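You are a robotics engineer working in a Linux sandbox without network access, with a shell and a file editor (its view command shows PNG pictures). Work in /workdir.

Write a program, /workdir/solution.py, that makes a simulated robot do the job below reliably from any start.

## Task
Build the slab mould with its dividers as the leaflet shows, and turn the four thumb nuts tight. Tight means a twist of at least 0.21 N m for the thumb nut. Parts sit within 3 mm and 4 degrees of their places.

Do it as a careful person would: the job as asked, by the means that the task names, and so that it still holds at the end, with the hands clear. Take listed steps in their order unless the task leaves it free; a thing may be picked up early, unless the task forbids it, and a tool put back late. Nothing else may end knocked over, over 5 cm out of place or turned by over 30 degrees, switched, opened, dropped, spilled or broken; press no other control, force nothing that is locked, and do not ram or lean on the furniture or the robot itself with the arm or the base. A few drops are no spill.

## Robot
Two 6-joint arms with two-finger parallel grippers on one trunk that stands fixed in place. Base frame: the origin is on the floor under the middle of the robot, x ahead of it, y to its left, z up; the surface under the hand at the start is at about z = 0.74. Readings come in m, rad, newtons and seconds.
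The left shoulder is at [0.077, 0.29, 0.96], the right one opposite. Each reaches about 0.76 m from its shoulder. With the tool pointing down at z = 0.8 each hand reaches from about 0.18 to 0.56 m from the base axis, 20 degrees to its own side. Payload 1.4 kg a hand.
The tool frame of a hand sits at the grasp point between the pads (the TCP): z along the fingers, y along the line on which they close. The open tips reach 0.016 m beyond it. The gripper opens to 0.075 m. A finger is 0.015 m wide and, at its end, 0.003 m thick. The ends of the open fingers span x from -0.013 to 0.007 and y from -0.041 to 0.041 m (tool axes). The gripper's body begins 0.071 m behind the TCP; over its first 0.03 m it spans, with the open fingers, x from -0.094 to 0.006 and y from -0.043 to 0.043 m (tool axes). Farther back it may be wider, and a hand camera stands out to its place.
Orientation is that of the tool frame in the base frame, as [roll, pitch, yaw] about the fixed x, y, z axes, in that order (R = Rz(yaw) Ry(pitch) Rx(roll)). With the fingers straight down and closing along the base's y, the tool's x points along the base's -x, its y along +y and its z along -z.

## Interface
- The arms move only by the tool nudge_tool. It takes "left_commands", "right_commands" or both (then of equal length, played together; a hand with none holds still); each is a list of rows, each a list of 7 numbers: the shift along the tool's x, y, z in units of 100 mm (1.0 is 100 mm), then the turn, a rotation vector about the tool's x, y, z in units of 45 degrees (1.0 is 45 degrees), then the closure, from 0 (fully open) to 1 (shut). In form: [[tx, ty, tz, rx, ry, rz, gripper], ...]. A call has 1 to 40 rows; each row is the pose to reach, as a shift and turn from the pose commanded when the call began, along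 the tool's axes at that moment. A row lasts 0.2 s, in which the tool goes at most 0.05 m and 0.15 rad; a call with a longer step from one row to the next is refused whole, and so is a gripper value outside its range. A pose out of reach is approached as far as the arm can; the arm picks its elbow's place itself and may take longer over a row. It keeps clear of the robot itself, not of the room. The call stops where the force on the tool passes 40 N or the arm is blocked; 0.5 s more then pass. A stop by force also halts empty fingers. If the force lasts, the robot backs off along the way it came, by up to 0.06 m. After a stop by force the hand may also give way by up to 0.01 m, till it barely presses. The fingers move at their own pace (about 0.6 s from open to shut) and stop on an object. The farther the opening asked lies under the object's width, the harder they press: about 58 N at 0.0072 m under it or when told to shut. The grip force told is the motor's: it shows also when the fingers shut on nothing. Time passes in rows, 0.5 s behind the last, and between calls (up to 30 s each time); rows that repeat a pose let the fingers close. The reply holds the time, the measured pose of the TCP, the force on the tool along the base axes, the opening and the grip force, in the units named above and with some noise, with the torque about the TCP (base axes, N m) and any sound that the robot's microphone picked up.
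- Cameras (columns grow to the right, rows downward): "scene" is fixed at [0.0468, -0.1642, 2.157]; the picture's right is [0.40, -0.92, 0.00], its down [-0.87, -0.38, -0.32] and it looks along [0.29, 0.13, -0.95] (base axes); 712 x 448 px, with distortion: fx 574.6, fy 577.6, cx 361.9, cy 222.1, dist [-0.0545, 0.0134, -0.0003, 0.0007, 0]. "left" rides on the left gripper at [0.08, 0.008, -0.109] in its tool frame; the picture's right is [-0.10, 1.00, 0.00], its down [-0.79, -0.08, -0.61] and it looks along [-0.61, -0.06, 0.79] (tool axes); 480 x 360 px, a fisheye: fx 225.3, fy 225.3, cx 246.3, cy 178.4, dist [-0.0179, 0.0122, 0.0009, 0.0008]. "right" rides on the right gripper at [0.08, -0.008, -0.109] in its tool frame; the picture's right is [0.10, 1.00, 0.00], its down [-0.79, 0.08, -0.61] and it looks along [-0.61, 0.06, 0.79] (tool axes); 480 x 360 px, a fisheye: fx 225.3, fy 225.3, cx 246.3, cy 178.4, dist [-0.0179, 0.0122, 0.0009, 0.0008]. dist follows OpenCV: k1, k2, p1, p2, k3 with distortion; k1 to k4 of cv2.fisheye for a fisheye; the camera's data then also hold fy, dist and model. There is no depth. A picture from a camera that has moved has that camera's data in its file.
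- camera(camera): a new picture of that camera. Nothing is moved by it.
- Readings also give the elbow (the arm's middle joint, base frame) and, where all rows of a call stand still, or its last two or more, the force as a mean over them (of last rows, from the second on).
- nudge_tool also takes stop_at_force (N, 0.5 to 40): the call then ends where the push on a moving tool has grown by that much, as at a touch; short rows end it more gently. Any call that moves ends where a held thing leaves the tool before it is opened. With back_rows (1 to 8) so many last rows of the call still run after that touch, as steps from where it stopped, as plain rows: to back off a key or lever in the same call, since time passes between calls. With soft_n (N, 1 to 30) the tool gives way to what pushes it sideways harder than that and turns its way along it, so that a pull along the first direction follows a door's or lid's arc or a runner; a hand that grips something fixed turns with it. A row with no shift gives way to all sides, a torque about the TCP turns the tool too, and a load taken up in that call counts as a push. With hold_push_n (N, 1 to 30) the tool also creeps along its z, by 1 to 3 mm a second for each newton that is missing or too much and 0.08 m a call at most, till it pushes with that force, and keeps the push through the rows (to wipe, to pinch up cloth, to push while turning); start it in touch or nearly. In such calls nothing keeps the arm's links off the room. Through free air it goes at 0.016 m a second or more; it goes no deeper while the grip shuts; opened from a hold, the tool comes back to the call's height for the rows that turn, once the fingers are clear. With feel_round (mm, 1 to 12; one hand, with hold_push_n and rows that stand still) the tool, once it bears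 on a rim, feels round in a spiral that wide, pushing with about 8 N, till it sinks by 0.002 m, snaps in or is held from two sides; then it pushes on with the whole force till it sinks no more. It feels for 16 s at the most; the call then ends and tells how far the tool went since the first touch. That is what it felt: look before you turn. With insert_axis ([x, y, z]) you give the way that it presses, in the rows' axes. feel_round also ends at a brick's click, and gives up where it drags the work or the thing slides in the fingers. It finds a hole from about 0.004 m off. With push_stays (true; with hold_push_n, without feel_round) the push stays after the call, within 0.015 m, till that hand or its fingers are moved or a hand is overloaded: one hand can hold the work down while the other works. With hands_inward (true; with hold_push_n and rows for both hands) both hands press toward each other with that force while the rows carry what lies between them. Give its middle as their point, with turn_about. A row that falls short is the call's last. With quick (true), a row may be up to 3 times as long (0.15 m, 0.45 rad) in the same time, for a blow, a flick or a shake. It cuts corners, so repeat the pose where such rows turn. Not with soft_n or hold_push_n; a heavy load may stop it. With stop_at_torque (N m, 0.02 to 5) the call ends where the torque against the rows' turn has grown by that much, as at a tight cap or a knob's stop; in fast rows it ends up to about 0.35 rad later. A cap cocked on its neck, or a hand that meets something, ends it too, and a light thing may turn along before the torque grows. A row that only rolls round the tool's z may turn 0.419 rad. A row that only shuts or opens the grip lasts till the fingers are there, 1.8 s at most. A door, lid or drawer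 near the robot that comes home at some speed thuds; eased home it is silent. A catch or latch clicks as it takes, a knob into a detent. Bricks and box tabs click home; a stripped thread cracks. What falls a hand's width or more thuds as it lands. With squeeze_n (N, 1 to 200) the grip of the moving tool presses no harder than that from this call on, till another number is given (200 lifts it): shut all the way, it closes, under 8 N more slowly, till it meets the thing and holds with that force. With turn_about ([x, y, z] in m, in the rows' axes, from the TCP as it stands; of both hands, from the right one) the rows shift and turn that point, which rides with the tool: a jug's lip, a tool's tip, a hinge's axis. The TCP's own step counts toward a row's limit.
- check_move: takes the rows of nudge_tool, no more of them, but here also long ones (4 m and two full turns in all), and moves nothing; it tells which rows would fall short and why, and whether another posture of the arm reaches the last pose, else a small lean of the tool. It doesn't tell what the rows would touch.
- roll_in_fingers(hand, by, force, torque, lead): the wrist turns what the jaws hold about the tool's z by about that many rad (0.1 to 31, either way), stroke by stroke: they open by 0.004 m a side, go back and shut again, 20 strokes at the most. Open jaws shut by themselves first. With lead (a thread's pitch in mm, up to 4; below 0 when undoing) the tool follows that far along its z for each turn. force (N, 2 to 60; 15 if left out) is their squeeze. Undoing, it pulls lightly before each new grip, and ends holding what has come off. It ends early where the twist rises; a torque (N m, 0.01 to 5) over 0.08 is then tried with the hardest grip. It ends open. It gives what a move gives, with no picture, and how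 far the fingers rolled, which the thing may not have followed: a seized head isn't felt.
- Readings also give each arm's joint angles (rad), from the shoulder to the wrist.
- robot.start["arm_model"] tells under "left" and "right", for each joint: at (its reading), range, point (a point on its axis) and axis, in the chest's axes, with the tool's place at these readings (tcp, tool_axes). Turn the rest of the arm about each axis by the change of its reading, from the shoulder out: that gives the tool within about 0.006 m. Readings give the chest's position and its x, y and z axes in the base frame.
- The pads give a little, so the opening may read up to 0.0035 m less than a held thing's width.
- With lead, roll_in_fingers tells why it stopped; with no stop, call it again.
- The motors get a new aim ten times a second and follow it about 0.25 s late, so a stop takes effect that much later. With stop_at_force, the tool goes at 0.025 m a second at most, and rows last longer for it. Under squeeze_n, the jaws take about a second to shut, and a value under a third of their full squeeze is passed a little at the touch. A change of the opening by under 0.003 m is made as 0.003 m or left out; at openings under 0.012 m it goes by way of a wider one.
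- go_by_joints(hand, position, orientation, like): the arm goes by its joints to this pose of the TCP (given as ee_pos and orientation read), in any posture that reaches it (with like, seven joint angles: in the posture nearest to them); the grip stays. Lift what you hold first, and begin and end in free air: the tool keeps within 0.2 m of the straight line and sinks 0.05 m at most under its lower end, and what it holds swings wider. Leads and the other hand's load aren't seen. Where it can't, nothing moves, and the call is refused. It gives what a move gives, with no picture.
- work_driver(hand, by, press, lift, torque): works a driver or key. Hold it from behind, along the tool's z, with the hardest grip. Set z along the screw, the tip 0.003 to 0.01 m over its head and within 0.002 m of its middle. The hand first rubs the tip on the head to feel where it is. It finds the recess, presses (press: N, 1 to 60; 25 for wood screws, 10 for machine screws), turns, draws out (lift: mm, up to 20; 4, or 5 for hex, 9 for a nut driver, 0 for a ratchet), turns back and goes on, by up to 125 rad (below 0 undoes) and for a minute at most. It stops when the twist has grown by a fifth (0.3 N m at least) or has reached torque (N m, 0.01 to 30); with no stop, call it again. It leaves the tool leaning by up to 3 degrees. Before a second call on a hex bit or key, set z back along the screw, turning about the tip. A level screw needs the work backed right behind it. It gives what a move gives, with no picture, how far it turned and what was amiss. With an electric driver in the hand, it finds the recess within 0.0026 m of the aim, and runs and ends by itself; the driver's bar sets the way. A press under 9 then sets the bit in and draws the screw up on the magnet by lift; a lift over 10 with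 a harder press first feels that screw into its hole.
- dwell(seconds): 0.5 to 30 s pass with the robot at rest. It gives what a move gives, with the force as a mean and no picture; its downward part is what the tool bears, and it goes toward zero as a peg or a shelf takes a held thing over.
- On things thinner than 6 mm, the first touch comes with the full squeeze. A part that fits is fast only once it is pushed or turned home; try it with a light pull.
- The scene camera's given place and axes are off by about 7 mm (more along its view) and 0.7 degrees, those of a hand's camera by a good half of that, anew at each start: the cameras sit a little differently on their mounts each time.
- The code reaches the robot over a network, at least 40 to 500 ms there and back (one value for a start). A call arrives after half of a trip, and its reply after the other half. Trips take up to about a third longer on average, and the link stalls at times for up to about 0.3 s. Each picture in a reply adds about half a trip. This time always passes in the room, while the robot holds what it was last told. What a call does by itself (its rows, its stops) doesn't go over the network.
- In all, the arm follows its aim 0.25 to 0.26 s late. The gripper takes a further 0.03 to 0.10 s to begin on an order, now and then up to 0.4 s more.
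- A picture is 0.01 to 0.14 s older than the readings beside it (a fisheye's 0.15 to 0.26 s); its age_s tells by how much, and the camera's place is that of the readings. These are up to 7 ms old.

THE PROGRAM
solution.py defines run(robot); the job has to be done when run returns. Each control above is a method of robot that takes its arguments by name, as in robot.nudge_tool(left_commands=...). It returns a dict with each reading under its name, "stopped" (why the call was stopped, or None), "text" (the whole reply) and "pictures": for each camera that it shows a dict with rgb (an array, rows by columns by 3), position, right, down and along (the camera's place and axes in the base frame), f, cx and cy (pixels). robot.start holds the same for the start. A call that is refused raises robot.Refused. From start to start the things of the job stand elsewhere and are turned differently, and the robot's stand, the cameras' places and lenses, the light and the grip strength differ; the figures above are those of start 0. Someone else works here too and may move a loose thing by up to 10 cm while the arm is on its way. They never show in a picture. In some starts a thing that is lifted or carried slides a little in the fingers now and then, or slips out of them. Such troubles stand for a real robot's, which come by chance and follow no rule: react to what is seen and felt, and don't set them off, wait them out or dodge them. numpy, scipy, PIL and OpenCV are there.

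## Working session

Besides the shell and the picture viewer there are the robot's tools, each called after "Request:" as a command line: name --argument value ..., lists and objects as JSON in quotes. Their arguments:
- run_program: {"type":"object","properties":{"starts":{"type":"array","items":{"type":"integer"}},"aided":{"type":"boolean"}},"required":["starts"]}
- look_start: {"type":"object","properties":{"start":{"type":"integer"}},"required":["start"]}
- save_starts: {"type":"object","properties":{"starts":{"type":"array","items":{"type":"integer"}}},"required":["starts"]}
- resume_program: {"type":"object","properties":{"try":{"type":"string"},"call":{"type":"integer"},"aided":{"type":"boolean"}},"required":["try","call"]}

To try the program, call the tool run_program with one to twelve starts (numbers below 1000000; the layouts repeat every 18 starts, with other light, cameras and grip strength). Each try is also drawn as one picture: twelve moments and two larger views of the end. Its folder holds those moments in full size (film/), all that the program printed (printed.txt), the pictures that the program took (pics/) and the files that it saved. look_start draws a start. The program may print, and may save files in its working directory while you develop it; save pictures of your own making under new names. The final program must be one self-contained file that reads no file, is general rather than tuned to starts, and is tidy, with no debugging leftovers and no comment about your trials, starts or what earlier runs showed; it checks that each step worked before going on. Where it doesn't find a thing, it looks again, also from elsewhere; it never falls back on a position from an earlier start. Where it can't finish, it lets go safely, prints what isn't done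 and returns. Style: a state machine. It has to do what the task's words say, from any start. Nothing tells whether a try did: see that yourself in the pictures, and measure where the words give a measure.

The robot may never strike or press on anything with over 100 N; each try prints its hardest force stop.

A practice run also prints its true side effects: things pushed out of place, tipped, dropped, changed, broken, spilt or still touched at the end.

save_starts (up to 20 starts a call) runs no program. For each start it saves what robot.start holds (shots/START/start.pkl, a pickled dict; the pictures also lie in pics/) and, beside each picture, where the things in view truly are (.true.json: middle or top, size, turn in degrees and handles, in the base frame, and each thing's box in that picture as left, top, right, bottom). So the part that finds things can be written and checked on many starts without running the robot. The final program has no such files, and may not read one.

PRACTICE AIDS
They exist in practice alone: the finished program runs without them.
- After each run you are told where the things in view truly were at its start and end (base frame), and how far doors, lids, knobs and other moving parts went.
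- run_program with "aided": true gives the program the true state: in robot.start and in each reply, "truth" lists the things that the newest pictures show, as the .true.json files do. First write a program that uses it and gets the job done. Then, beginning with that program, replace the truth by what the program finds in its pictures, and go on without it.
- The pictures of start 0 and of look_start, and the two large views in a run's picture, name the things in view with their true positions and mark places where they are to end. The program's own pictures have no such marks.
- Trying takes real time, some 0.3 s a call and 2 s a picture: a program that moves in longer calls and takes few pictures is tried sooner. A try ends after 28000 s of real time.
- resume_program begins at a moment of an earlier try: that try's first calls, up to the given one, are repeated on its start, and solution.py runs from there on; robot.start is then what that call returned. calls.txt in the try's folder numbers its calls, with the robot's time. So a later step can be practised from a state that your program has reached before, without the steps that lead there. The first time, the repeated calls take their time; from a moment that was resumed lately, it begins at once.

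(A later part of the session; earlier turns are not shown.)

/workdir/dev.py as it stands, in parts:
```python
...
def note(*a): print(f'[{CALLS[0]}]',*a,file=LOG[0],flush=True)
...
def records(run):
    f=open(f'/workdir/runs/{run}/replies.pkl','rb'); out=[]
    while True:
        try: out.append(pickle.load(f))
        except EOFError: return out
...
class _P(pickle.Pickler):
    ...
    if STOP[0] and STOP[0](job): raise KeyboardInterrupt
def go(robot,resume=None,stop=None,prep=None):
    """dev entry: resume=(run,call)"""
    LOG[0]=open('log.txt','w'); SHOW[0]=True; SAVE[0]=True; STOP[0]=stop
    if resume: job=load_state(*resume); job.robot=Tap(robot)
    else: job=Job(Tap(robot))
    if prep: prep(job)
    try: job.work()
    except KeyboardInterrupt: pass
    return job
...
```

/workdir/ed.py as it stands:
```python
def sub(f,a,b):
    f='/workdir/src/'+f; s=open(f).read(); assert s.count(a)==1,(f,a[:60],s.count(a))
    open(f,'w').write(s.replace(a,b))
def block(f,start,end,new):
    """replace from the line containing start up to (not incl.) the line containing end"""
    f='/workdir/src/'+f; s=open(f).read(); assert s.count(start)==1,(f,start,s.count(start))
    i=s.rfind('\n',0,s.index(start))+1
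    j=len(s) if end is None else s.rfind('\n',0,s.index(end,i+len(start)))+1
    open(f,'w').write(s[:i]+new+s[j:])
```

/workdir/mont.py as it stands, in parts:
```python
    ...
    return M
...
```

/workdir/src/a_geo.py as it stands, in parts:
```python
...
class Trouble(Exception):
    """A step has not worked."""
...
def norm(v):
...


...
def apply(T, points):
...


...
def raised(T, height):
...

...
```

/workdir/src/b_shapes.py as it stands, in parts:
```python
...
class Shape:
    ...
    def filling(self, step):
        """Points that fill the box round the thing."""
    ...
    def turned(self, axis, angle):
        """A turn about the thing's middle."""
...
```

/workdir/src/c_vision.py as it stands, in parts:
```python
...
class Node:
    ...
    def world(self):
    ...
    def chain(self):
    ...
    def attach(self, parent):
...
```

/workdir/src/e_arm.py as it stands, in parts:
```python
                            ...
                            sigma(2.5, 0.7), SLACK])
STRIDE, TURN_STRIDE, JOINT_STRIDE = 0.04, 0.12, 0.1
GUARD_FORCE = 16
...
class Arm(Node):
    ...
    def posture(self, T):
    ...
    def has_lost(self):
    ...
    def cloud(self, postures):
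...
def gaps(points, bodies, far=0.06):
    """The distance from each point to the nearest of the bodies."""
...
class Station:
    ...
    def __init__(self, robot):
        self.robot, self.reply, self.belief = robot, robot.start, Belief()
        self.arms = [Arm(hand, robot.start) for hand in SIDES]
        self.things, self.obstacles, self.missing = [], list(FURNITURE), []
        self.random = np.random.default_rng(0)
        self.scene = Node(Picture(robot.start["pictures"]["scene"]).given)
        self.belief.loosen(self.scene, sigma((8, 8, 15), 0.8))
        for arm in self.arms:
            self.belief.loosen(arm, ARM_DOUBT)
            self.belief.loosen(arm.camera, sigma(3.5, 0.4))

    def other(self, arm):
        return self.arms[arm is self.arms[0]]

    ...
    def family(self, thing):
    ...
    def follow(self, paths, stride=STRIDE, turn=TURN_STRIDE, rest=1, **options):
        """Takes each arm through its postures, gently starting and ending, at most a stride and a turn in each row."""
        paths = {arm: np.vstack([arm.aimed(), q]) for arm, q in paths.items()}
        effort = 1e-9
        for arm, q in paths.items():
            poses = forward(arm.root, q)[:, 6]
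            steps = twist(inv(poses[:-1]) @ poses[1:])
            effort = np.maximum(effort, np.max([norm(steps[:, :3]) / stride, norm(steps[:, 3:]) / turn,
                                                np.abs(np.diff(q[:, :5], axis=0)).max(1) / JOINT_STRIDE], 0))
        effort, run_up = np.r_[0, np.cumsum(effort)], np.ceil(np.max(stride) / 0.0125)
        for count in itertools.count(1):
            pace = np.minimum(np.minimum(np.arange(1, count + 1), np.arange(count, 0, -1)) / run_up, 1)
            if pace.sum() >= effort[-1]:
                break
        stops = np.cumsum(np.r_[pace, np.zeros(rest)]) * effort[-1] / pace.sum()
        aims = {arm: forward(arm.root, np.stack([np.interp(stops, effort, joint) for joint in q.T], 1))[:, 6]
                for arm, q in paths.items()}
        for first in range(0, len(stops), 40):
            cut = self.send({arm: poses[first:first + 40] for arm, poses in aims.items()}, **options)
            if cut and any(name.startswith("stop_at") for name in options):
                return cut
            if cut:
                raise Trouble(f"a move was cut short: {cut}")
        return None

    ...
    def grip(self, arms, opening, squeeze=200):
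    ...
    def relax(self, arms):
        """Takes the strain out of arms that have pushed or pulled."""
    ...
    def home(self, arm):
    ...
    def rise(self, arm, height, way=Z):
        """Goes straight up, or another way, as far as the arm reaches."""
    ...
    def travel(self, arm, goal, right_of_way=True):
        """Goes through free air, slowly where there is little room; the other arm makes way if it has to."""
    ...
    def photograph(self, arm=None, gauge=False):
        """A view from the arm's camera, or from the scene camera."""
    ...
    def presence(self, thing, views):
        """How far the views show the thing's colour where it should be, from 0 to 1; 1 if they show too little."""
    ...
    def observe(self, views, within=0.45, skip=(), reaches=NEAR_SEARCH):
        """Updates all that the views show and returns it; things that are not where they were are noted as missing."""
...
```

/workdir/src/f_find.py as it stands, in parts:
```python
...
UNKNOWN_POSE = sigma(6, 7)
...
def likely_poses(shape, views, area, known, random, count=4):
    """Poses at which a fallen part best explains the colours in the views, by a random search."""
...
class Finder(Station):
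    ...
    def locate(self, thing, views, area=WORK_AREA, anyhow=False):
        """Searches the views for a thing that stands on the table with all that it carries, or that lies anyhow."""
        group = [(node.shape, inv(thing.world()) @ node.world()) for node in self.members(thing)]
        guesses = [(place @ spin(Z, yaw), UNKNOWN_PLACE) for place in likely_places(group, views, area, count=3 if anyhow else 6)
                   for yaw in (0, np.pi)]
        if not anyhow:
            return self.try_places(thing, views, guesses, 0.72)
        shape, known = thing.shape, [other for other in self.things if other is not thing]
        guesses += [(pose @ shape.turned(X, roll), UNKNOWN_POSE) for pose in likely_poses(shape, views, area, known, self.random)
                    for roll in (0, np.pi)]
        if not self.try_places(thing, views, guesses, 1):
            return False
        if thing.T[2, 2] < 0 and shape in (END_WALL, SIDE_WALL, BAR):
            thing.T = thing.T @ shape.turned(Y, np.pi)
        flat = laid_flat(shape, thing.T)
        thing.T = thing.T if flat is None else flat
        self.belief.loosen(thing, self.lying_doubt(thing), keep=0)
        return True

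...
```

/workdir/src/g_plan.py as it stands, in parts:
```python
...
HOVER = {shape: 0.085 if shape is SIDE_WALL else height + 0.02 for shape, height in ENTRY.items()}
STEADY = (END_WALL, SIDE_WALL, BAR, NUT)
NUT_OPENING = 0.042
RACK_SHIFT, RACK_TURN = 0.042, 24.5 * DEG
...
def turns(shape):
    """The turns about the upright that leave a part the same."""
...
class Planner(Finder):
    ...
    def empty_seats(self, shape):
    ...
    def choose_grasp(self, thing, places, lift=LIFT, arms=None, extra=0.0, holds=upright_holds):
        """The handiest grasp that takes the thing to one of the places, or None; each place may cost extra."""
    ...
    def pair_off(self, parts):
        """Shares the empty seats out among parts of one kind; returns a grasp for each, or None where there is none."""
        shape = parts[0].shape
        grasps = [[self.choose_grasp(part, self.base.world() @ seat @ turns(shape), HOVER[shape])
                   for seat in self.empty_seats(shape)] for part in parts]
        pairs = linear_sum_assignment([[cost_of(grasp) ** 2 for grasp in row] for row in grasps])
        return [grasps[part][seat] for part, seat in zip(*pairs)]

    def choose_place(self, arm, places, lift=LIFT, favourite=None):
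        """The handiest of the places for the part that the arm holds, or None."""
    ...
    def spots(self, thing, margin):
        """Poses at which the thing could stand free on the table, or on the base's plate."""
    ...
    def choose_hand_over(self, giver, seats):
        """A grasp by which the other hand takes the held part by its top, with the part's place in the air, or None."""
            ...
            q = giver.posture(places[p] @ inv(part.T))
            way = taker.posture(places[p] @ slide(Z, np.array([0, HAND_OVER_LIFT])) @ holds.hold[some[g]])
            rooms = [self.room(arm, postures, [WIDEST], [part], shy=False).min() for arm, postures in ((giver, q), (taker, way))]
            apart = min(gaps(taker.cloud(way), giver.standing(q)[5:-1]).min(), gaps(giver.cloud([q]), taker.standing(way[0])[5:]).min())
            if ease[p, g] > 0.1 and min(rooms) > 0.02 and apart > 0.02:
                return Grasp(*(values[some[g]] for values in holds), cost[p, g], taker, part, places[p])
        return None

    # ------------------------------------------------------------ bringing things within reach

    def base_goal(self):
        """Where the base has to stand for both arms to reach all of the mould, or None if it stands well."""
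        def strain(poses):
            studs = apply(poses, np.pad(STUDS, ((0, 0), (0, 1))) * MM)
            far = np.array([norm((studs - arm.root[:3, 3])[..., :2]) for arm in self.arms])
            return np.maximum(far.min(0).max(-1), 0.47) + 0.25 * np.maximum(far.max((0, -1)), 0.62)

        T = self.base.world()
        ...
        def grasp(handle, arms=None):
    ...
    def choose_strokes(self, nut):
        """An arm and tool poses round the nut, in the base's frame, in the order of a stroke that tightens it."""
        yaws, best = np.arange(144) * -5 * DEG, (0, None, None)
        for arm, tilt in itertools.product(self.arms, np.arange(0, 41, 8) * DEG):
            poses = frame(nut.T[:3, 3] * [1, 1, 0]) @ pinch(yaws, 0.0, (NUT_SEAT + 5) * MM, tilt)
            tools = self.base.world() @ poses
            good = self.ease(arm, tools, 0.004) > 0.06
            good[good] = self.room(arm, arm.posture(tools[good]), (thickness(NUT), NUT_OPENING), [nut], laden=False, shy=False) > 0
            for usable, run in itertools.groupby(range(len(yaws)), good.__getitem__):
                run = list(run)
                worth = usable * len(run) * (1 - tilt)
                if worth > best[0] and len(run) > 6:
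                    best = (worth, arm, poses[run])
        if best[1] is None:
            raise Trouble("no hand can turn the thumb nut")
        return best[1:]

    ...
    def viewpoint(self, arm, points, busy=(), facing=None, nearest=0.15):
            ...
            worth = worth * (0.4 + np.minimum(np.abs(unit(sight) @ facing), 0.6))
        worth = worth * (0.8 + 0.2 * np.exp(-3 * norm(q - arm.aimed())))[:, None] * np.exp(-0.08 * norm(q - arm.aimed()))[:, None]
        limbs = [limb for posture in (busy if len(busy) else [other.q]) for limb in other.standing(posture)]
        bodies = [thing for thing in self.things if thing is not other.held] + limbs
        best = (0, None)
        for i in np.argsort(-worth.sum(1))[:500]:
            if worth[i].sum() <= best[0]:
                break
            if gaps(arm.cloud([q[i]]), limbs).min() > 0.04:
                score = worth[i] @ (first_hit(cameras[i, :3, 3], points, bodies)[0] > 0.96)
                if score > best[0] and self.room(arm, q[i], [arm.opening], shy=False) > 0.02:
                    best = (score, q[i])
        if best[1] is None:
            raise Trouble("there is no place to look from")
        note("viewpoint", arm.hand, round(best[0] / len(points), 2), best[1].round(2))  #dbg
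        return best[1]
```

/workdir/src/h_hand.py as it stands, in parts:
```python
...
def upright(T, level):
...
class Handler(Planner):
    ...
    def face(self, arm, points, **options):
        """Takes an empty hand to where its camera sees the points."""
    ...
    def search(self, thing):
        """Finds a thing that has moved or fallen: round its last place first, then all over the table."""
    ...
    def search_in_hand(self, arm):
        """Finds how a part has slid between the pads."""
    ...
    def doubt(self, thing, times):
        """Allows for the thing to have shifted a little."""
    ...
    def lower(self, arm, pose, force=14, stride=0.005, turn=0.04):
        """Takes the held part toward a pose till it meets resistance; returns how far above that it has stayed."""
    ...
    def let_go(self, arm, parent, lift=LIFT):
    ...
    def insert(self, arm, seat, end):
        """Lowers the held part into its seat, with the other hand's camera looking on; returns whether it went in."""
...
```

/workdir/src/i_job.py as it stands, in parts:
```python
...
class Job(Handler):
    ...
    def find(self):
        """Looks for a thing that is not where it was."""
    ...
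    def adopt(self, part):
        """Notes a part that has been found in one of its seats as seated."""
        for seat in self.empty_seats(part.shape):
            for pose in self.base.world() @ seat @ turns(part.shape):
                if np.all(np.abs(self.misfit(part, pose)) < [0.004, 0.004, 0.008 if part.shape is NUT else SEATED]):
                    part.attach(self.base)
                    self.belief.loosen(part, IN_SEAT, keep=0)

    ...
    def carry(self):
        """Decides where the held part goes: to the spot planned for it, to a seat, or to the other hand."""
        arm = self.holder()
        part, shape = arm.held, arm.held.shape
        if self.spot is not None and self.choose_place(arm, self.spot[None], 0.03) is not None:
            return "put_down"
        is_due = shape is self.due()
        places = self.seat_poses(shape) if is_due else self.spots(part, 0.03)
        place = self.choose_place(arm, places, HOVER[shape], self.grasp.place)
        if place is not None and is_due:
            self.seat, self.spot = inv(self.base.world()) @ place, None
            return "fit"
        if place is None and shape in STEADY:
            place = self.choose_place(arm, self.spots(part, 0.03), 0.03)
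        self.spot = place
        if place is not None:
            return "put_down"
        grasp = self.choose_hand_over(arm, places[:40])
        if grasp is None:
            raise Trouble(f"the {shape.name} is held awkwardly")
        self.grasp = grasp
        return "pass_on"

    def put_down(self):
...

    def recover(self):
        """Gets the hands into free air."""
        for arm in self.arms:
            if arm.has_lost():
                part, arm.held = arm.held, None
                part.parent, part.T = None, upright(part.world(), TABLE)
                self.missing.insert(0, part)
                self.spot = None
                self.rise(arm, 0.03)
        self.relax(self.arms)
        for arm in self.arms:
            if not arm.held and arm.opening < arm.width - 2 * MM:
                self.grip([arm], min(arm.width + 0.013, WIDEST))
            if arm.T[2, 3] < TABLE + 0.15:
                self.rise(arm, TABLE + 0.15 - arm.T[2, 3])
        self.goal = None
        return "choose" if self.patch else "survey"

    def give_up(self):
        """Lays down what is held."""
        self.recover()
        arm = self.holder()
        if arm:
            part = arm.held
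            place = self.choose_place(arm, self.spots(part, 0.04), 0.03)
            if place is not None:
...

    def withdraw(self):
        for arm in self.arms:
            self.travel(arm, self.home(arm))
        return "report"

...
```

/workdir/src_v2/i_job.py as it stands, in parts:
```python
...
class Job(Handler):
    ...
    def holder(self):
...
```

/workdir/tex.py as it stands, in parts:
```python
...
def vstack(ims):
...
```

```bash
cd /workdir && export OMP_NUM_THREADS=1 OPENBLAS_NUM_THREADS=1; grep -n -i -e "slipped" -e "leaves" -e "left the" runs/01[4-7]*/log.txt | cut -c1-200 | head; python - <<'E'
from dev import *
import re
for run in sorted(os.listdir('runs')):
    if run<'014' or not os.path.exists(f'runs/{run}/replies.pkl'): continue
    R=records(run)
    for c,(n,kw,r) in enumerate(R):
        s=r.get('stopped')
        if s and 'push' not in s and 'torque' not in s and 'twist' not in s: print(run,c,s[:150])
        if n=='nudge_tool':
            m=re.findall(r'[^\n]*(?:thud|click|crack|sound)[^\n]*',r['text'])
            if m: print('    ',run,c,m)
E
```

```text
runs/014_start5/log.txt:117:[24] nudge_tool t: 41.4 | left_ee_pos: [0.3211, 0.331, 0.9892] | left_orientation: [3.134, 0.004, 3.14] | left_wrist_force: [0.8, 0.8, 0.4] | left_ft_torque: [-0.01, 0.0, 0
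runs/015_start10/log.txt:416:[337] nudge_tool t: 413.5 | left_ee_pos: [0.3978, -0.0021, 0.9122] | left_orientation: [-3.081, 0.455, -3.115] | left_wrist_force: [-0.8, 1.3, -0.1] | left_ft_torque: [-0.
runs/015_start10/log.txt:417:[337] TROUBLE fit the short divider has slipped out of the left hand
014_start0 23 stopped in row 4 (right hand): the force on the tool changed by as much as was asked; the commanded pose now lies on the row's line, as far along as t
014_start12 23 stopped in row 6 (right hand): the force on the tool changed by as much as was asked; the commanded pose now lies on the row's line, as far along as t
014_start12 37 stopped in row 6 (right hand): the force on the tool changed by as much as was asked; the commanded pose now lies on the row's line, as far along as t
014_start12 53 stopped in row 6 (right hand): the force on the tool changed by as much as was asked; the commanded pose now lies on the row's line, as far along as t
014_start12 117 stopped in row 5 (left hand): the force on the tool changed by as much as was asked; the commanded pose now lies on the row's line, as far along as th
014_start5 24 stopped in row 4 (right hand): the held thing left the tool; the commanded pose is now the measured one
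015_start1 19 stopped in row 1 (left hand): the force on the tool passed its limit at 44 N (the readings are from after the stop); the commanded pose is now the mea
015_start1 177 stopped in row 2 (left hand): the force on the tool changed by as much as was asked; the commanded pose now lies on the row's line, as far along as th
015_start1 244 stopped in row 7 (left hand): the arm was blocked (arm near the other arm); the commanded pose is now the measured one
015_start10 23 stopped in row 6 (right hand): the force on the tool changed by as much as was asked; the commanded pose now lies on the row's line, as far along as t
015_start10 37 stopped in row 6 (right hand): the force on the tool changed by as much as was asked; the commanded pose now lies on the row's line, as far along as t
015_start10 337 stopped in row 5 (left hand): the held thing left the tool; the commanded pose is now the measured one
015_start12 23 stopped in row 6 (right hand): the force on the tool changed by as much as was asked; the commanded pose now lies on the row's line, as far along as t
015_start12 37 stopped in row 6 (right hand): the force on the tool changed by as much as was asked; the commanded pose now lies on the row's line, as far along as t
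015_start12 53 stopped in row 6 (right hand): the force on the tool changed by as much as was asked; the commanded pose now lies on the row's line, as far along as t
015_start15 233 stopped in row 12 (right hand): the force on the tool changed by as much as was asked; the commanded pose now lies on the row's line, as far along as 
015_start15 250 stopped in row 15 (right hand): the force on the tool changed by as much as was asked; the commanded pose now lies on the row's line, as far along as 
015_start15 265 stopped in row 13 (right hand): the force on the tool changed by as much as was asked; the commanded pose now lies on the row's line, as far along as 
015_start15 283 stopped in row 12 (right hand): the force on the tool changed by as much as was asked; the commanded pose now lies on the row's line, as far along as 
015_start15 298 stopped in row 14 (right hand): the force on the tool changed by as much as was asked; the commanded pose now lies on the row's line, as far along as 
015_start15 312 stopped in row 13 (right hand): the force on the tool changed by as much as was asked; the commanded pose now lies on the row's line, as far along as 
015_start15 330 stopped in row 13 (right hand): the force on the tool changed by as much as was asked; the commanded pose now lies on the row's line, as far along as 
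015_start15 344 stopped in row 14 (right hand): the force on the tool changed by as much as was asked; the commanded pose now lies on the row's line, as far along as 
015_start15 358 stopped in row 13 (right hand): the force on the tool changed by as much as was asked; the commanded pose now lies on the row's line, as far along as 
015_start15 376 stopped in row 13 (right hand): the force on the tool changed by as much as was asked; the commanded pose now lies on the row's line, as far along as 
015_start15 391 stopped in row 14 (right hand): the force on the tool changed by as much as was asked; the commanded pose now lies on the row's line, as far along as 
015_start15 405 stopped in row 14 (right hand): the force on the tool changed by as much as was asked; the commanded pose now lies on the row's line, as far along as 
015_start2 23 stopped in row 6 (left hand): the force on the tool changed by as much as was asked; the commanded pose now lies on the row's line, as far along as th
015_start3 23 stopped in row 6 (right hand): the force on the tool changed by as much as was asked; the commanded pose now lies on the row's line, as far along as t
015_start3 296 stopped in row 8 (left hand): the force on the tool changed by as much as was asked; the commanded pose now lies on the row's line, as far along as th
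015_start4 50 stopped in row 4 (right hand): the force on the tool changed by as much as was asked; the commanded pose now lies on the row's line, as far along as t
015_start4 170 stopped in row 6 (right hand): the force on the tool changed by as much as was asked; the commanded pose now lies on the row's line, as far along as t
015_start4 226 stopped in row 14 (right hand): the force on the tool changed by as much as was asked; the commanded pose now lies on the row's line, as far along as 
015_start4 269 stopped in row 13 (right hand): the force on the tool changed by as much as was asked; the commanded pose now lies on the row's line, as far along as 
015_start4 284 stopped in row 14 (right hand): the force on the tool changed by as much as was asked; the commanded pose now lies on the row's line, as far along as 
015_start4 362 stopped in row 6 (left hand): the force on the tool changed by as much as was asked; the commanded pose now lies on the row's line, as far along as th
015_start4 395 stopped in row 4 (left hand): the force on the tool changed by as much as was asked; the commanded pose now lies on the row's line, as far along as th
015_start4 422 stopped in row 12 (left hand): the force on the tool changed by as much as was asked; the commanded pose now lies on the row's line, as far along as t
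015_start4 436 stopped in row 15 (left hand): the force on the tool changed by as much as was asked; the commanded pose now lies on the row's line, as far along as t
015_start4 449 stopped in row 12 (left hand): the force on the tool changed by as much as was asked; the commanded pose now lies on the row's line, as far along as t
015_start4 472 stopped in row 12 (left hand): the force on the tool changed by as much as was asked; the commanded pose now lies on the row's line, as far along as t
015_start4 486 stopped in row 14 (left hand): the force on the tool changed by as much as was asked; the commanded pose now lies on the row's line, as far along as t
015_start4 500 stopped in row 11 (left hand): the force on the tool changed by as much as was asked; the commanded pose now lies on the row's line, as far along as t
015_start4 522 stopped in row 12 (left hand): the force on the tool changed by as much as was asked; the commanded pose now lies on the row's line, as far along as t
015_start4 537 stopped in row 14 (left hand): the force on the tool changed by as much as was asked; the commanded pose now lies on the row's line, as far along as t
015_start4 552 stopped in row 11 (left hand): the force on the tool changed by as much as was asked; the commanded pose now lies on the row's line, as far along as t
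015_start4 576 stopped in row 12 (left hand): the force on the tool changed by as much as was asked; the commanded pose now lies on the row's line, as far along as t
015_start4 590 stopped in row 7 (left hand): the force on the tool changed by as much as was asked; the commanded pose now lies on the row's line, as far along as th
015_start4 605 stopped in row 11 (left hand): the force on the tool changed by as much as was asked; the commanded pose now lies on the row's line, as far along as t
015_start4 629 stopped in row 13 (left hand): the force on the tool changed by as much as was asked; the commanded pose now lies on the row's line, as far along as t
015_start4 642 stopped in row 14 (left hand): the force on the tool changed by as much as was asked; the commanded pose now lies on the row's line, as far along as t
015_start4 656 stopped in row 13 (left hand): the force on the tool changed by as much as was asked; the commanded pose now lies on the row's line, as far along as t
015_start4 681 stopped in row 11 (left hand): the force on the tool changed by as much as was asked; the commanded pose now lies on the row's line, as far along as t
015_start4 700 stopped in row 5 (left hand): the force on the tool changed by as much as was asked; the commanded pose now lies on the row's line, as far along as th
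015_start4 744 stopped in row 5 (right hand): the force on the tool changed by as much as was asked; the commanded pose now lies on the row's line, as far along as t
015_start4 759 stopped in row 6 (right hand): the force on the tool changed by as much as was asked; the commanded pose now lies on the row's line, as far along as t
015_start4 774 stopped in row 5 (right hand): the force on the tool changed by as much as was asked; the commanded pose now lies on the row's line, as far along as t
015_start5 132 stopped in row 5 (left hand): the force on the tool changed by as much as was asked; the commanded pose now lies on the row's line, as far along as th
015_start5 185 stopped in row 16 (right hand): the force on the tool changed by as much as was asked; the commanded pose now lies on the row's line, as far along as 
015_start6 24 stopped in row 6 (right hand): the force on the tool changed by as much as was asked; the commanded pose now lies on the row's line, as far along as t
015_start6 38 stopped in row 6 (right hand): the force on the tool changed by as much as was asked; the commanded pose now lies on the row's line, as far along as t
015_start6 142 stopped in row 8 (right hand): the force on the tool changed by as much as was asked; the commanded pose now lies on the row's line, as far along as t
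015_start6 172 stopped in row 7 (right hand): the force on the tool changed by as much as was asked; the commanded pose now lies on the row's line, as far along as t
015_start6 235 stopped in row 7 (right hand): the force on the tool changed by as much as was asked; the commanded pose now lies on the row's line, as far along as t
015_start6 272 stopped in row 7 (left hand): the force on the tool changed by as much as was asked; the commanded pose now lies on the row's line, as far along as th
015_start6 320 stopped in row 6 (left hand): the force on the tool changed by as much as was asked; the commanded pose now lies on the row's line, as far along as th
015_start6 372 stopped in row 4 (left hand): the force on the tool changed by as much as was asked; the commanded pose now lies on the row's line, as far along as th
015_start7 97 stopped in row 6 (left hand): the force on the tool changed by as much as was asked; the commanded pose now lies on the row's line, as far along as th
015_start8 37 stopped in row 6 (right hand): the force on the tool changed by as much as was asked; the commanded pose now lies on the row's line, as far along as t
015_start9 252 stopped in row 12 (right hand): the force on the tool changed by as much as was asked; the commanded pose now lies on the row's line, as far along as 
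016_start0 33 stopped in row 4 (right hand): the force on the tool changed by as much as was asked; the commanded pose now lies on the row's line, as far along as t
016_start15 44 stopped in row 4 (right hand): the force on the tool changed by as much as was asked; the commanded pose now lies on the row's line, as far along as t
016_start15 250 stopped in row 4 (right hand): the force on the tool changed by as much as was asked; the commanded pose now lies on the row's line, as far along as t
016_start15 591 stopped in row 7 (right hand): the force on the tool changed by as much as was asked; the commanded pose now lies on the row's line, as far along as t
016_start15 595 stopped in row 3 (right hand): the force on the tool changed by as much as was asked; the commanded pose now lies on the row's line, as far along as t
016_start15 599 stopped in row 3 (right hand): the force on the tool changed by as much as was asked; the commanded pose now lies on the row's line, as far along as t
016_start5 24 stopped in row 3 (left hand): the force on the tool changed by as much as was asked; the commanded pose now lies on the row's line, as far along as th
016_start5 25 stopped in row 2 (left hand): the force on the tool changed by as much as was asked; the commanded pose now lies on the row's line, as far along as th
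016_start5 43 stopped in row 4 (right hand): the force on the tool changed by as much as was asked; the commanded pose now lies on the row's line, as far along as t
016_start5 63 stopped in row 3 (right hand): the force on the tool changed by as much as was asked; the commanded pose now lies on the row's line, as far along as t
016_start5 146 stopped in row 3 (left hand): the force on the tool changed by as much as was asked; the commanded pose now lies on the row's line, as far along as th
016_start5 258 stopped in row 15 (right hand): the force on the tool changed by as much as was asked; the commanded pose now lies on the row's line, as far along as 
017_start16 25 stopped in row 4 (right hand): the force on the tool changed by as much as was asked; the commanded pose now lies on the row's line, as far along as t
017_start16 41 stopped in row 3 (right hand): the force on the tool changed by as much as was asked; the commanded pose now lies on the row's line, as far along as t
017_start2 43 stopped in row 3 (right hand): the force on the tool changed by as much as was asked; the commanded pose now lies on the row's line, as far along as t
017_start5 24 stopped in row 3 (left hand): the force on the tool changed by as much as was asked; the commanded pose now lies on the row's line, as far along as th
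017_start5 25 stopped in row 2 (left hand): the force on the tool changed by as much as was asked; the commanded pose now lies on the row's line, as far along as th
017_start5 137 stopped in row 3 (left hand): the force on the tool changed by as much as was asked; the commanded pose now lies on the row's line, as far along as th
```

```bash
cd /workdir && cat ed.py && python - <<'E'
from ed import *
sub('e_arm.py','''        for arm in self.arms:
            if arm.has_lost():
                raise Trouble(f"the {arm.held.shape.name} has slipped out of the {arm.hand} hand")
        return cut''','''        for arm in self.arms:
            if arm.has_lost():
                raise Trouble(f"the {arm.held.shape.name} has slipped out of the {arm.hand} hand")
        if cut and "the other arm" in reply["text"]:
            raise Trouble("the arms are in each other's way")
        return cut''')
sub('e_arm.py','''STRIDE, TURN_STRIDE, JOINT_STRIDE = 0.04, 0.12, 0.1''','''STRIDE, TURN_STRIDE = 0.04, 0.12''')
sub('e_arm.py','''np.abs(np.diff(q[:, :5], axis=0)).max(1) / JOINT_STRIDE], 0))''','''np.abs(np.diff(q[:, :5], axis=0)).max(1) / joint_stride], 0))''')
sub('e_arm.py','''        effort = 1e-9
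''','''        effort, joint_stride = 1e-9, np.maximum(2.5 * stride, 0.05)
''')
sub('g_plan.py','NUT_OPENING = 0.042','NUT_OPENING = 0.056')
sub('g_plan.py','''                run = list(run)
                worth = usable * len(run) * (1 - tilt)
''','''                run = list(run)
                swing = np.abs(np.diff(arm.posture(tools[run])[:, :5], axis=0)).sum(0).max()
                worth = usable * len(run) * (1 - tilt) / (1 + swing / 2)
''')
sub('g_plan.py','if gaps(arm.cloud([q[i]]), limbs).min() > 0.04:','if gaps(arm.cloud([q[i]]), limbs, 0.1).min() > 0.045 + 0.03 * min(self.restlessness, 1.5):')
E
```

```text
def sub(f,a,b):
    f='/workdir/src/'+f; s=open(f).read(); assert s.count(a)==1,(f,a[:60],s.count(a))
    open(f,'w').write(s.replace(a,b))
def block(f,start,end,new):
    """replace from the line containing start up to (not incl.) the line containing end"""
    f='/workdir/src/'+f; s=open(f).read(); assert s.count(start)==1,(f,start,s.count(start))
    i=s.rfind('\n',0,s.index(start))+1
    j=len(s) if end is None else s.rfind('\n',0,s.index(end,i+len(start)))+1
    open(f,'w').write(s[:i]+new+s[j:])
```

```bash
cd /workdir && python - <<'E'
from ed import *
block('i_job.py','    def find(self):','    def adopt(self, part):','''    def find(self):
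        """Looks for a thing that is not where it was: in the hand, where it was, and round about."""
        thing = self.missing[0]
        if thing.parent in self.arms:
            self.search_in_hand(thing.parent)
        elif thing.parent is None:
            self.search(thing)
        elif self.look_again(thing):
            self.missing = [node for node in self.missing if node is not thing]
            return "choose"
        elif self.missing[0] is thing:
            thing.attach(None)
            self.twists.pop(thing, None)
            self.search(thing)
        else:
            return "find"
        self.missing = [node for node in self.missing if thing not in node.chain()]
        if thing.parent is None and thing.shape in SEATS:
            self.adopt(thing)
        return "choose"

''')
E
grep -n "is_alone_missing" -r src
```

```text
(no output)
```

```bash
cd /workdir && python - <<'E'
from ed import *
block('i_job.py','    def find(self):','    def adopt(self, part):','''    def find(self):
        """Looks for a thing that is not where it was."""
        thing = self.missing[0]
        gone = thing if thing.parent in self.arms + [None] else self.what_has_gone(thing)
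        if thing.parent in self.arms:
            self.search_in_hand(thing.parent)
        elif gone:
            self.search(gone)
            self.adopt(gone)
        self.missing = [node for node in self.missing if (gone or thing) not in node.chain()]
        return "choose"

    def what_has_gone(self, part):
        """Looks again at a part on the base or in a rack; returns it or its carrier if that has gone, else None."""
        arm = min((arm for arm in self.arms if not arm.held), key=lambda arm: norm(arm.root[:3, 3] - part.world()[:3, 3]))
        self.face(arm, np.vstack([apply(node.world(), node.shape.filling(1)) for node in part.chain()]), nearest=0.2)
        self.doubt(part, 1)
        views = [self.photograph(arm)]
        seen = self.observe(views)
        if not set(seen) & set(self.family(part.parent)):
            return part.parent
        if part in seen or part.shape is STUD or self.presence(part, views) > 0.6:
            return None
        part.attach(None)
        self.twists.pop(part, None)
        return part

''')
sub('i_job.py','''        for seat in self.empty_seats(part.shape):
            for pose''','''        for seat in self.empty_seats(part.shape) if part.shape in SEATS else ():
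            for pose''')
sub('f_find.py','''        guesses += [(pose @ shape.turned(X, roll), UNKNOWN_POSE) for pose in likely_poses(shape, views, area, known, self.random)
                    for roll in (0, np.pi)]''','''        poses = [thing.T] + likely_poses(shape, views, area, known, self.random)
        guesses += [(pose @ shape.turned(X, roll), UNKNOWN_POSE) for pose in poses for roll in (0, np.pi)]''')
block('i_job.py','    def recover(self):','    def withdraw(self):','''    def recover(self):
        """Gets the hands into free air."""
        for arm in self.arms:
            if arm.has_lost():
                part, arm.held, self.spot = arm.held, None, None
                part.parent, part.T = None, upright(part.world(), TABLE)
                self.missing.insert(0, part)
        self.relax(self.arms)
        for arm in sorted(self.arms, key=lambda arm: -arm.T[2, 3]):
            with contextlib.suppress(Trouble):
                self.back_off(arm)
        self.goal = None
        return "choose" if self.patch else "survey"

    def shed(self):
        self.lay_down(self.holder())
        return "choose"

    def give_up(self):
        self.recover()
        if self.holder():
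            self.shed()
        return "withdraw"

''')
sub('i_job.py','''        grasp = self.choose_hand_over(arm, places[:40])
        if grasp is None:
            raise Trouble(f"the {shape.name} is held awkwardly")
        self.grasp = grasp
        return "pass_on"
''','''        self.grasp = self.choose_hand_over(arm, places[:40])
        return "pass_on" if self.grasp else "shed"
''')
sub('i_job.py','''HOVER[shape], self.grasp.place)''','''HOVER[shape], self.grasp and self.grasp.place)''')
sub('h_hand.py','''    # ------------------------------------------------------------ bringing things within reach
''','''    def lay_down(self, arm):
        """Puts the held part on a free spot, just as it is tilted."""
        def lowest():
            return apply(part.world(), part.shape.filling(1))[:, 2].min()

        part = arm.held
        place = self.choose_place(arm, self.spots(part, 0.04) @ inv(upright(part.world(), lowest())) @ part.world(), 0.03)
        if place is not None:
            self.travel(arm, arm.posture(raised(place, 0.03) @ inv(part.T)))
        self.lower(arm, raised(part.world(), TABLE - lowest()), force=8)
        self.let_go(arm, None)
        self.missing.insert(0, part)

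    def back_off(self, arm):
        """Takes a hand up and, if it holds no part, home."""
        if not arm.held and arm.opening < arm.width - 2 * MM:
            self.grip([arm], min(arm.width + 0.013, WIDEST))
        if arm.T[2, 3] < TABLE + 0.15:
            self.rise(arm, TABLE + 0.15 - arm.T[2, 3])
        if not arm.held:
            self.travel(arm, self.home(arm), False)

    # ------------------------------------------------------------ bringing things within reach
''')
sub('g_plan.py','''        grasps = [[self.choose_grasp(part, self.base.world() @ seat @ turns(shape), HOVER[shape])
                   for seat in self.empty_seats(shape)] for part in parts]
''','''        grasps = [[self.choose_grasp(part, seat @ turns(shape), HOVER[shape], extra=3 * norm((seat - part.world())[:3, 3]))
                   for seat in self.base.world() @ self.empty_seats(shape)] for part in parts]
''')
E
cat >> dev.py <<'E'

class Dropper(Job):
    """dev: lets parts fall now and then, to practise the recovery"""
    chance=0.25; plan_drop=None; last=None; drops=0
    def pick_up(s,g):
        s.plan_drop=None
        if not hasattr(s,'dice'): s.dice=np.random.default_rng(int(abs(s.base.T[0,3])*1e7)+s.__dict__.get('salt',0))
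        if g.thing is not s.last and s.dice.random()<s.chance: s.plan_drop=(s.dice.choice(['rise','carry','carry']),s.dice.uniform(0.3,1))
        s.last=g.thing
        return super().pick_up(g)
    def send(s,aims,**o):
        arm=s.holder()
        if s.plan_drop and arm in aims and len(aims[arm])>3 and not o and (s.plan_drop[0]=='rise' or s.state!='pick'):
            k=max(2,int(len(aims[arm])*s.plan_drop[1])); s.plan_drop=None
            super().send({arm:aims[arm][:k]}); part=arm.held; arm.held=None
            note('DROPPING',part.shape.name,part.world()[:3,3].round(3)); s.drops+=1
            s.grip([arm],arm.span+0.012); s.send({arm:np.array([arm.aim]*3)}); s.grip([arm],0); arm.held=part
            return super().send({arm:np.array([arm.aim]*1)})
        return super().send(aims,**o)
E
sed -i 's/def go(robot,resume=None,stop=None,prep=None):/def go(robot,resume=None,stop=None,prep=None,cls=None):/; s/else: job=Job(Tap(robot))/else: job=(cls or Job)(Tap(robot))/' dev.py
cat > solution.py <<'E'
import sys
sys.path.insert(0,'/workdir')
from dev import *
def run(robot):
    go(robot,cls=Dropper,stop=lambda j:len(j.twists)>=2)
E
export OMP_NUM_THREADS=1 OPENBLAS_NUM_THREADS=1; timeout 500 python t15.py 5 16 & timeout 500 python t15.py 2 8; wait; python - <<'E'
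from dev import *
import io
j=Dropper.__new__(Dropper); f=io.BytesIO(); _P(f).dump(j); print(Dropper.__module__)
E
```

```text
2 [2s] plan stage thumb 0.5 | drag base [-80.  -0.] 0 c0 | end w 3.5 | long  5.4 | hook l 14 p25 @[0.595 0.073] | hook l -26 p50 @[ 0.626 -0.001] | clamp 4.0 | 245/0 | 235/8 | 235/8 | (no more thumb nut)
5 [2s] plan stage thumb 0.6 | stage thumb 0.5 | drag base [-105.  -30.] -6 c1 | drag rack [-24. -10.] -16 c1 | stage end w 8.0 lean40 | side  3.8 | long  3.9 | hook l 26 p35 @[0.64  0.052] | clamp 4.0 | hook l 32 p45 @[0.67  0.083] | clamp 4.7 | 245/0 | 240/0 | 125/16 | (no more thumb nut)
8 [3s] plan stage thumb 0.9 | stage thumb 0.4 | drag base [-110.   30.] -3 c1 | drag rack [0. 0.] 16 c0 | stage end w 1.8 | stage end w 12.1 lean24 | hook r -26 p35 @[ 0.638 -0.105] | hook r -32 p45 @[ 0.67  -0.083] | clamp 4.7 | 240/0 | 235/8 | 235/8 | (no more thumb nut)
16 [3s] plan stage thumb 0.4 | stage thumb 0.7 | drag base [-110.  -40.] 0 c1 | drag rack [-8.  0.] 8 c0 | stage end w 5.4 lean24 | hook r -20 p25 @[ 0.601 -0.109] | hook r -32 p35 @[ 0.62  -0.083] | 245/0 | 235/8 | 240/0 | (no more thumb nut)Traceback (most recent call last):
  File "<stdin>", line 3, in <module>
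NameError: name '_P' is not defined
```

```bash
cd /workdir && python - <<'E'
from ed import *
sub('g_plan.py','len(run) * (1 - tilt) / (1 + swing / 2)','len(run) * np.exp(-2 * tilt) / (1 + swing / 2)')
E
```

```text
(no output)
```

Request:
run_program --starts '[16,17,22,26]' --aided true

```text
start 16: the program ran to its end; ended at 1326 s after 817 calls; force stops 0; side effects: none; picture: runs/018_start16/film.png
truly, at the start (base frame, m): slab mould base middle [0.508, -0.114, 0.784], turned -90.0 degrees; grooved end wall middle [0.541, 0.129, 0.762], turned -105.0 degrees; side wall middle [0.49, -0.405, 0.768], turned -78.0 degrees; long divider middle [0.578, -0.386, 0.768], turned -78.0 degrees; clamp bar middle [0.639, -0.115, 0.746], turned -89.0 degrees; grooved end wall middle [0.641, 0.153, 0.762], turned -101.0 degrees; side wall middle [0.534, -0.396, 0.768], turned -78.0 degrees; long divider middle [0.622, -0.377, 0.768], turned -78.0 degrees; clamp bar middle [0.678, -0.1, 0.746], turned -90.0 degrees; short divider middle [0.387, 0.192, 0.768], turned 4.0 degrees; short divider middle [0.389, 0.153, 0.768], turned 4.0 degrees; short divider middle [0.392, 0.113, 0.768], turned 4.0 degrees; short divider middle [0.394, 0.073, 0.768], turned 4.0 degrees; thumb nut middle [0.371, -0.193, 0.748], turned 92.0 degrees; thumb nut middle [0.336, -0.322, 0.748], turned 73.0 degrees; thumb nut middle [0.36, -0.267, 0.748], turned 8.0 degrees
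truly, at the end (base frame, m): slab mould base middle [0.403, -0.15, 0.784], turned -88.0 degrees; grooved end wall middle [0.399, -0.04, 0.778], turned 2.0 degrees; side wall middle [0.329, -0.152, 0.778], turned 92.0 degrees; long divider middle [0.38, -0.151, 0.778], turned 92.0 degrees; clamp bar middle [0.477, -0.147, 0.807], turned -88.0 degrees; grooved end wall middle [0.408, -0.259, 0.778], turned -178.0 degrees; side wall middle [0.478, -0.147, 0.778], turned 92.0 degrees; long divider middle [0.428, -0.149, 0.778], turned 92.0 degrees; clamp bar middle [0.329, -0.153, 0.807], turned -88.0 degrees; short divider middle [0.401, -0.091, 0.778], turned 2.0 degrees; short divider middle [0.403, -0.13, 0.778], turned 3.0 degrees; short divider middle [0.405, -0.17, 0.778], turned 3.0 degrees; short divider middle [0.406, -0.21, 0.778], turned 3.0 degrees; thumb nut middle [0.376, -0.326, 0.748], turned 41.0 degrees; thumb nut middle [0.336, -0.322, 0.748], turned 73.0 degrees; thumb nut middle [0.481, -0.258, 0.821], turned 8.0 degrees
pick: the thumb nut is not where it was
put_down: the thumb nut has slipped out of the right hand
fit: the clamp bar has slipped out of the right hand
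pick: the thumb nut has slipped out of the right hand

start 17: the program ran to its end; ended at 506 s after 229 calls; force stops 0; side effects: none; picture: runs/018_start17/film.png
truly, at the start (base frame, m): slab mould base middle [0.553, -0.043, 0.784], turned -88.0 degrees; grooved end wall middle [0.578, 0.195, 0.762], turned -94.0 degrees; side wall middle [0.503, -0.349, 0.768], turned -74.0 degrees; long divider middle [0.589, -0.324, 0.768], turned -74.0 degrees; clamp bar middle [0.68, -0.05, 0.746], turned -90.0 degrees; grooved end wall middle [0.69, 0.187, 0.762], turned -89.0 degrees; side wall middle [0.546, -0.337, 0.768], turned -74.0 degrees; long divider middle [0.632, -0.312, 0.768], turned -74.0 degrees; clamp bar middle [0.717, -0.11, 0.746], turned 91.0 degrees; short divider middle [0.447, 0.272, 0.768], turned 3.0 degrees; short divider middle [0.449, 0.232, 0.768], turned 3.0 degrees; short divider middle [0.451, 0.192, 0.768], turned 3.0 degrees; short divider middle [0.452, 0.152, 0.768], turned 3.0 degrees; thumb nut middle [0.38, -0.108, 0.748], turned 148.0 degrees; thumb nut middle [0.417, 0.051, 0.748], turned -64.0 degrees; thumb nut middle [0.374, -0.233, 0.748], turned 159.0 degrees
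truly, at the end (base frame, m): slab mould base middle [0.441, -0.035, 0.784], turned -89.0 degrees; grooved end wall middle [0.644, 0.212, 0.751], turned -94.0 degrees; side wall middle [0.508, -0.363, 0.768], turned -63.0 degrees; long divider middle [0.59, -0.324, 0.768], turned -64.0 degrees; clamp bar middle [0.68, -0.05, 0.746], turned -90.0 degrees; grooved end wall middle [0.69, 0.187, 0.762], turned -89.0 degrees; side wall middle [0.549, -0.343, 0.768], turned -64.0 degrees; long divider middle [0.631, -0.306, 0.768], turned -64.0 degrees; clamp bar middle [0.717, -0.11, 0.746], turned 91.0 degrees; short divider middle [0.447, 0.272, 0.768], turned 3.0 degrees; short divider middle [0.449, 0.232, 0.768], turned 3.0 degrees; short divider middle [0.451, 0.192, 0.768], turned 3.0 degrees; short divider middle [0.452, 0.152, 0.768], turned 3.0 degrees; thumb nut middle [0.409, -0.273, 0.748], turned -138.0 degrees; thumb nut middle [0.38, -0.325, 0.748], turned -49.0 degrees; thumb nut middle [0.374, -0.233, 0.748], turned 159.0 degrees
fit: the end wall has slipped out of the left hand
plan: no hand can take the end wall
plan: no hand can take the end wall
plan: no hand can take the end wall
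plan: no hand can take the end wall
plan: no hand can take the end wall
plan: no hand can take the end wall
plan: no hand can take the end wall
plan: no hand can take the end wall
plan: no hand can take the end wall
plan: no hand can take the end wall
plan: no hand can take the end wall
plan: no hand can take the end wall
Not done: 2 x end wall not fitted, 2 x side wall not fitted, 2 x long divider not fitted, 4 x short divider not fitted, 2 x clamp bar not fitted, 4 x thumb nut not fitted, 4 x thumb nut not tight

start 22: the program ran to its end; ended at 155 s after 88 calls; force stops 0; side effects: none; picture: runs/018_start22/film.png
truly, at the start (base frame, m): slab mould base middle [0.508, -0.059, 0.784], turned -91.0 degrees; grooved end wall middle [0.585, 0.187, 0.762], turned -94.0 degrees; side wall middle [0.408, -0.376, 0.768], turned -69.0 degrees; long divider middle [0.492, -0.345, 0.768], turned -69.0 degrees; clamp bar middle [0.669, -0.335, 0.746], turned -64.0 degrees; grooved end wall middle [0.776, 0.237, 0.762], turned 177.0 degrees; side wall middle [0.45, -0.361, 0.768], turned -69.0 degrees; long divider middle [0.534, -0.329, 0.768], turned -69.0 degrees; clamp bar middle [0.728, -0.05, 0.746], turned -90.0 degrees; short divider middle [0.471, 0.27, 0.768], turned -1.0 degrees; short divider middle [0.47, 0.23, 0.768], turned -1.0 degrees; short divider middle [0.469, 0.19, 0.768], turned -1.0 degrees; short divider middle [0.468, 0.15, 0.768], turned -1.0 degrees; thumb nut middle [0.369, -0.091, 0.748], turned -23.0 degrees; thumb nut middle [0.36, 0.03, 0.748], turned 46.0 degrees; thumb nut middle [0.368, -0.199, 0.748], turned 166.0 degrees
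truly, at the end (base frame, m): slab mould base middle [0.508, -0.06, 0.784], turned -90.0 degrees; grooved end wall middle [0.585, 0.187, 0.762], turned -94.0 degrees; side wall middle [0.408, -0.376, 0.768], turned -69.0 degrees; long divider middle [0.492, -0.345, 0.768], turned -69.0 degrees; clamp bar middle [0.669, -0.335, 0.746], turned -64.0 degrees; grooved end wall middle [0.776, 0.237, 0.762], turned 177.0 degrees; side wall middle [0.45, -0.361, 0.768], turned -69.0 degrees; long divider middle [0.534, -0.329, 0.768], turned -69.0 degrees; clamp bar middle [0.728, -0.05, 0.746], turned -90.0 degrees; short divider middle [0.471, 0.27, 0.768], turned -1.0 degrees; short divider middle [0.47, 0.23, 0.768], turned -1.0 degrees; short divider middle [0.469, 0.19, 0.768], turned -1.0 degrees; short divider middle [0.468, 0.15, 0.768], turned -1.0 degrees; thumb nut middle [0.365, 0.228, 0.748], turned -104.0 degrees; thumb nut middle [0.386, 0.001, 0.748], turned 33.0 degrees; thumb nut middle [0.368, -0.199, 0.748], turned 166.0 degrees
pick: the thumb nut has slipped out of the left hand
arrange: there is no place to put a thumb nut aside
arrange: there is no place to put a thumb nut aside
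arrange: there is no place to put a thumb nut aside
arrange: there is no place to put a thumb nut aside
arrange: there is no place to put a thumb nut aside
arrange: there is no place to put a thumb nut aside
arrange: there is no place to put a thumb nut aside
arrange: there is no place to put a thumb nut aside
arrange: there is no place to put a thumb nut aside
arrange: there is no place to put a thumb nut aside
arrange: there is no place to put a thumb nut aside
arrange: there is no place to put a thumb nut aside
Not done: 2 x end wall not fitted, 2 x side wall not fitted, 2 x long divider not fitted, 4 x short divider not fitted, 2 x clamp bar not fitted, 4 x thumb nut not fitted, 4 x thumb nut not tight

start 26: the program ran to its end; ended at 1473 s after 856 calls; force stops 0; side effects: none; picture: runs/018_start26/film.png
truly, at the start (base frame, m): slab mould base middle [0.551, -0.114, 0.784], turned -87.0 degrees; grooved end wall middle [0.582, 0.127, 0.762], turned -64.0 degrees; side wall middle [0.452, -0.392, 0.768], turned -95.0 degrees; long divider middle [0.542, -0.4, 0.768], turned -95.0 degrees; clamp bar middle [0.686, -0.119, 0.746], turned -93.0 degrees; grooved end wall middle [0.792, 0.201, 0.762], turned 17.0 degrees; side wall middle [0.497, -0.396, 0.768], turned -95.0 degrees; long divider middle [0.587, -0.404, 0.768], turned -95.0 degrees; clamp bar middle [0.728, -0.1, 0.746], turned -90.0 degrees; short divider middle [0.432, 0.206, 0.768], turned 2.0 degrees; short divider middle [0.433, 0.166, 0.768], turned 2.0 degrees; short divider middle [0.434, 0.126, 0.768], turned 2.0 degrees; short divider middle [0.435, 0.086, 0.768], turned 2.0 degrees; thumb nut middle [0.413, -0.247, 0.748], turned -173.0 degrees;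 thumb nut middle [0.392, -0.074, 0.748], turned -67.0 degrees; thumb nut middle [0.382, -0.33, 0.748], turned -67.0 degrees
truly, at the end (base frame, m): slab mould base middle [0.447, -0.081, 0.784], turned -89.0 degrees; grooved end wall middle [0.443, 0.028, 0.778], turned 2.0 degrees; side wall middle [0.372, -0.085, 0.778], turned 92.0 degrees; long divider middle [0.423, -0.083, 0.778], turned -88.0 degrees; clamp bar middle [0.521, -0.079, 0.807], turned -88.0 degrees; grooved end wall middle [0.449, -0.192, 0.778], turned -179.0 degrees; side wall middle [0.521, -0.081, 0.778], turned 91.0 degrees; long divider middle [0.471, -0.082, 0.778], turned 92.0 degrees; clamp bar middle [0.373, -0.083, 0.807], turned -89.0 degrees; short divider middle [0.445, -0.022, 0.778], turned 2.0 degrees; short divider middle [0.446, -0.062, 0.778], turned 1.0 degrees; short divider middle [0.448, -0.102, 0.778], turned 2.0 degrees; short divider middle [0.448, -0.143, 0.778], turned 2.0 degrees; thumb nut middle [0.524, -0.192, 0.821], turned -158.0 degrees; thumb nut middle [0.376, -0.195, 0.821], turned -135.0 degrees; thumb nut middle [0.382, -0.33, 0.748], turned -67.0 degrees
put_down: the thumb nut has slipped out of the right hand
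pick: the end wall has slipped out of the left hand
pick: the side wall has slipped out of the right hand
pick: the long divider has slipped out of the right hand
fit: the short divider has slipped out of the left hand
fit: the clamp bar has slipped out of the right hand
```

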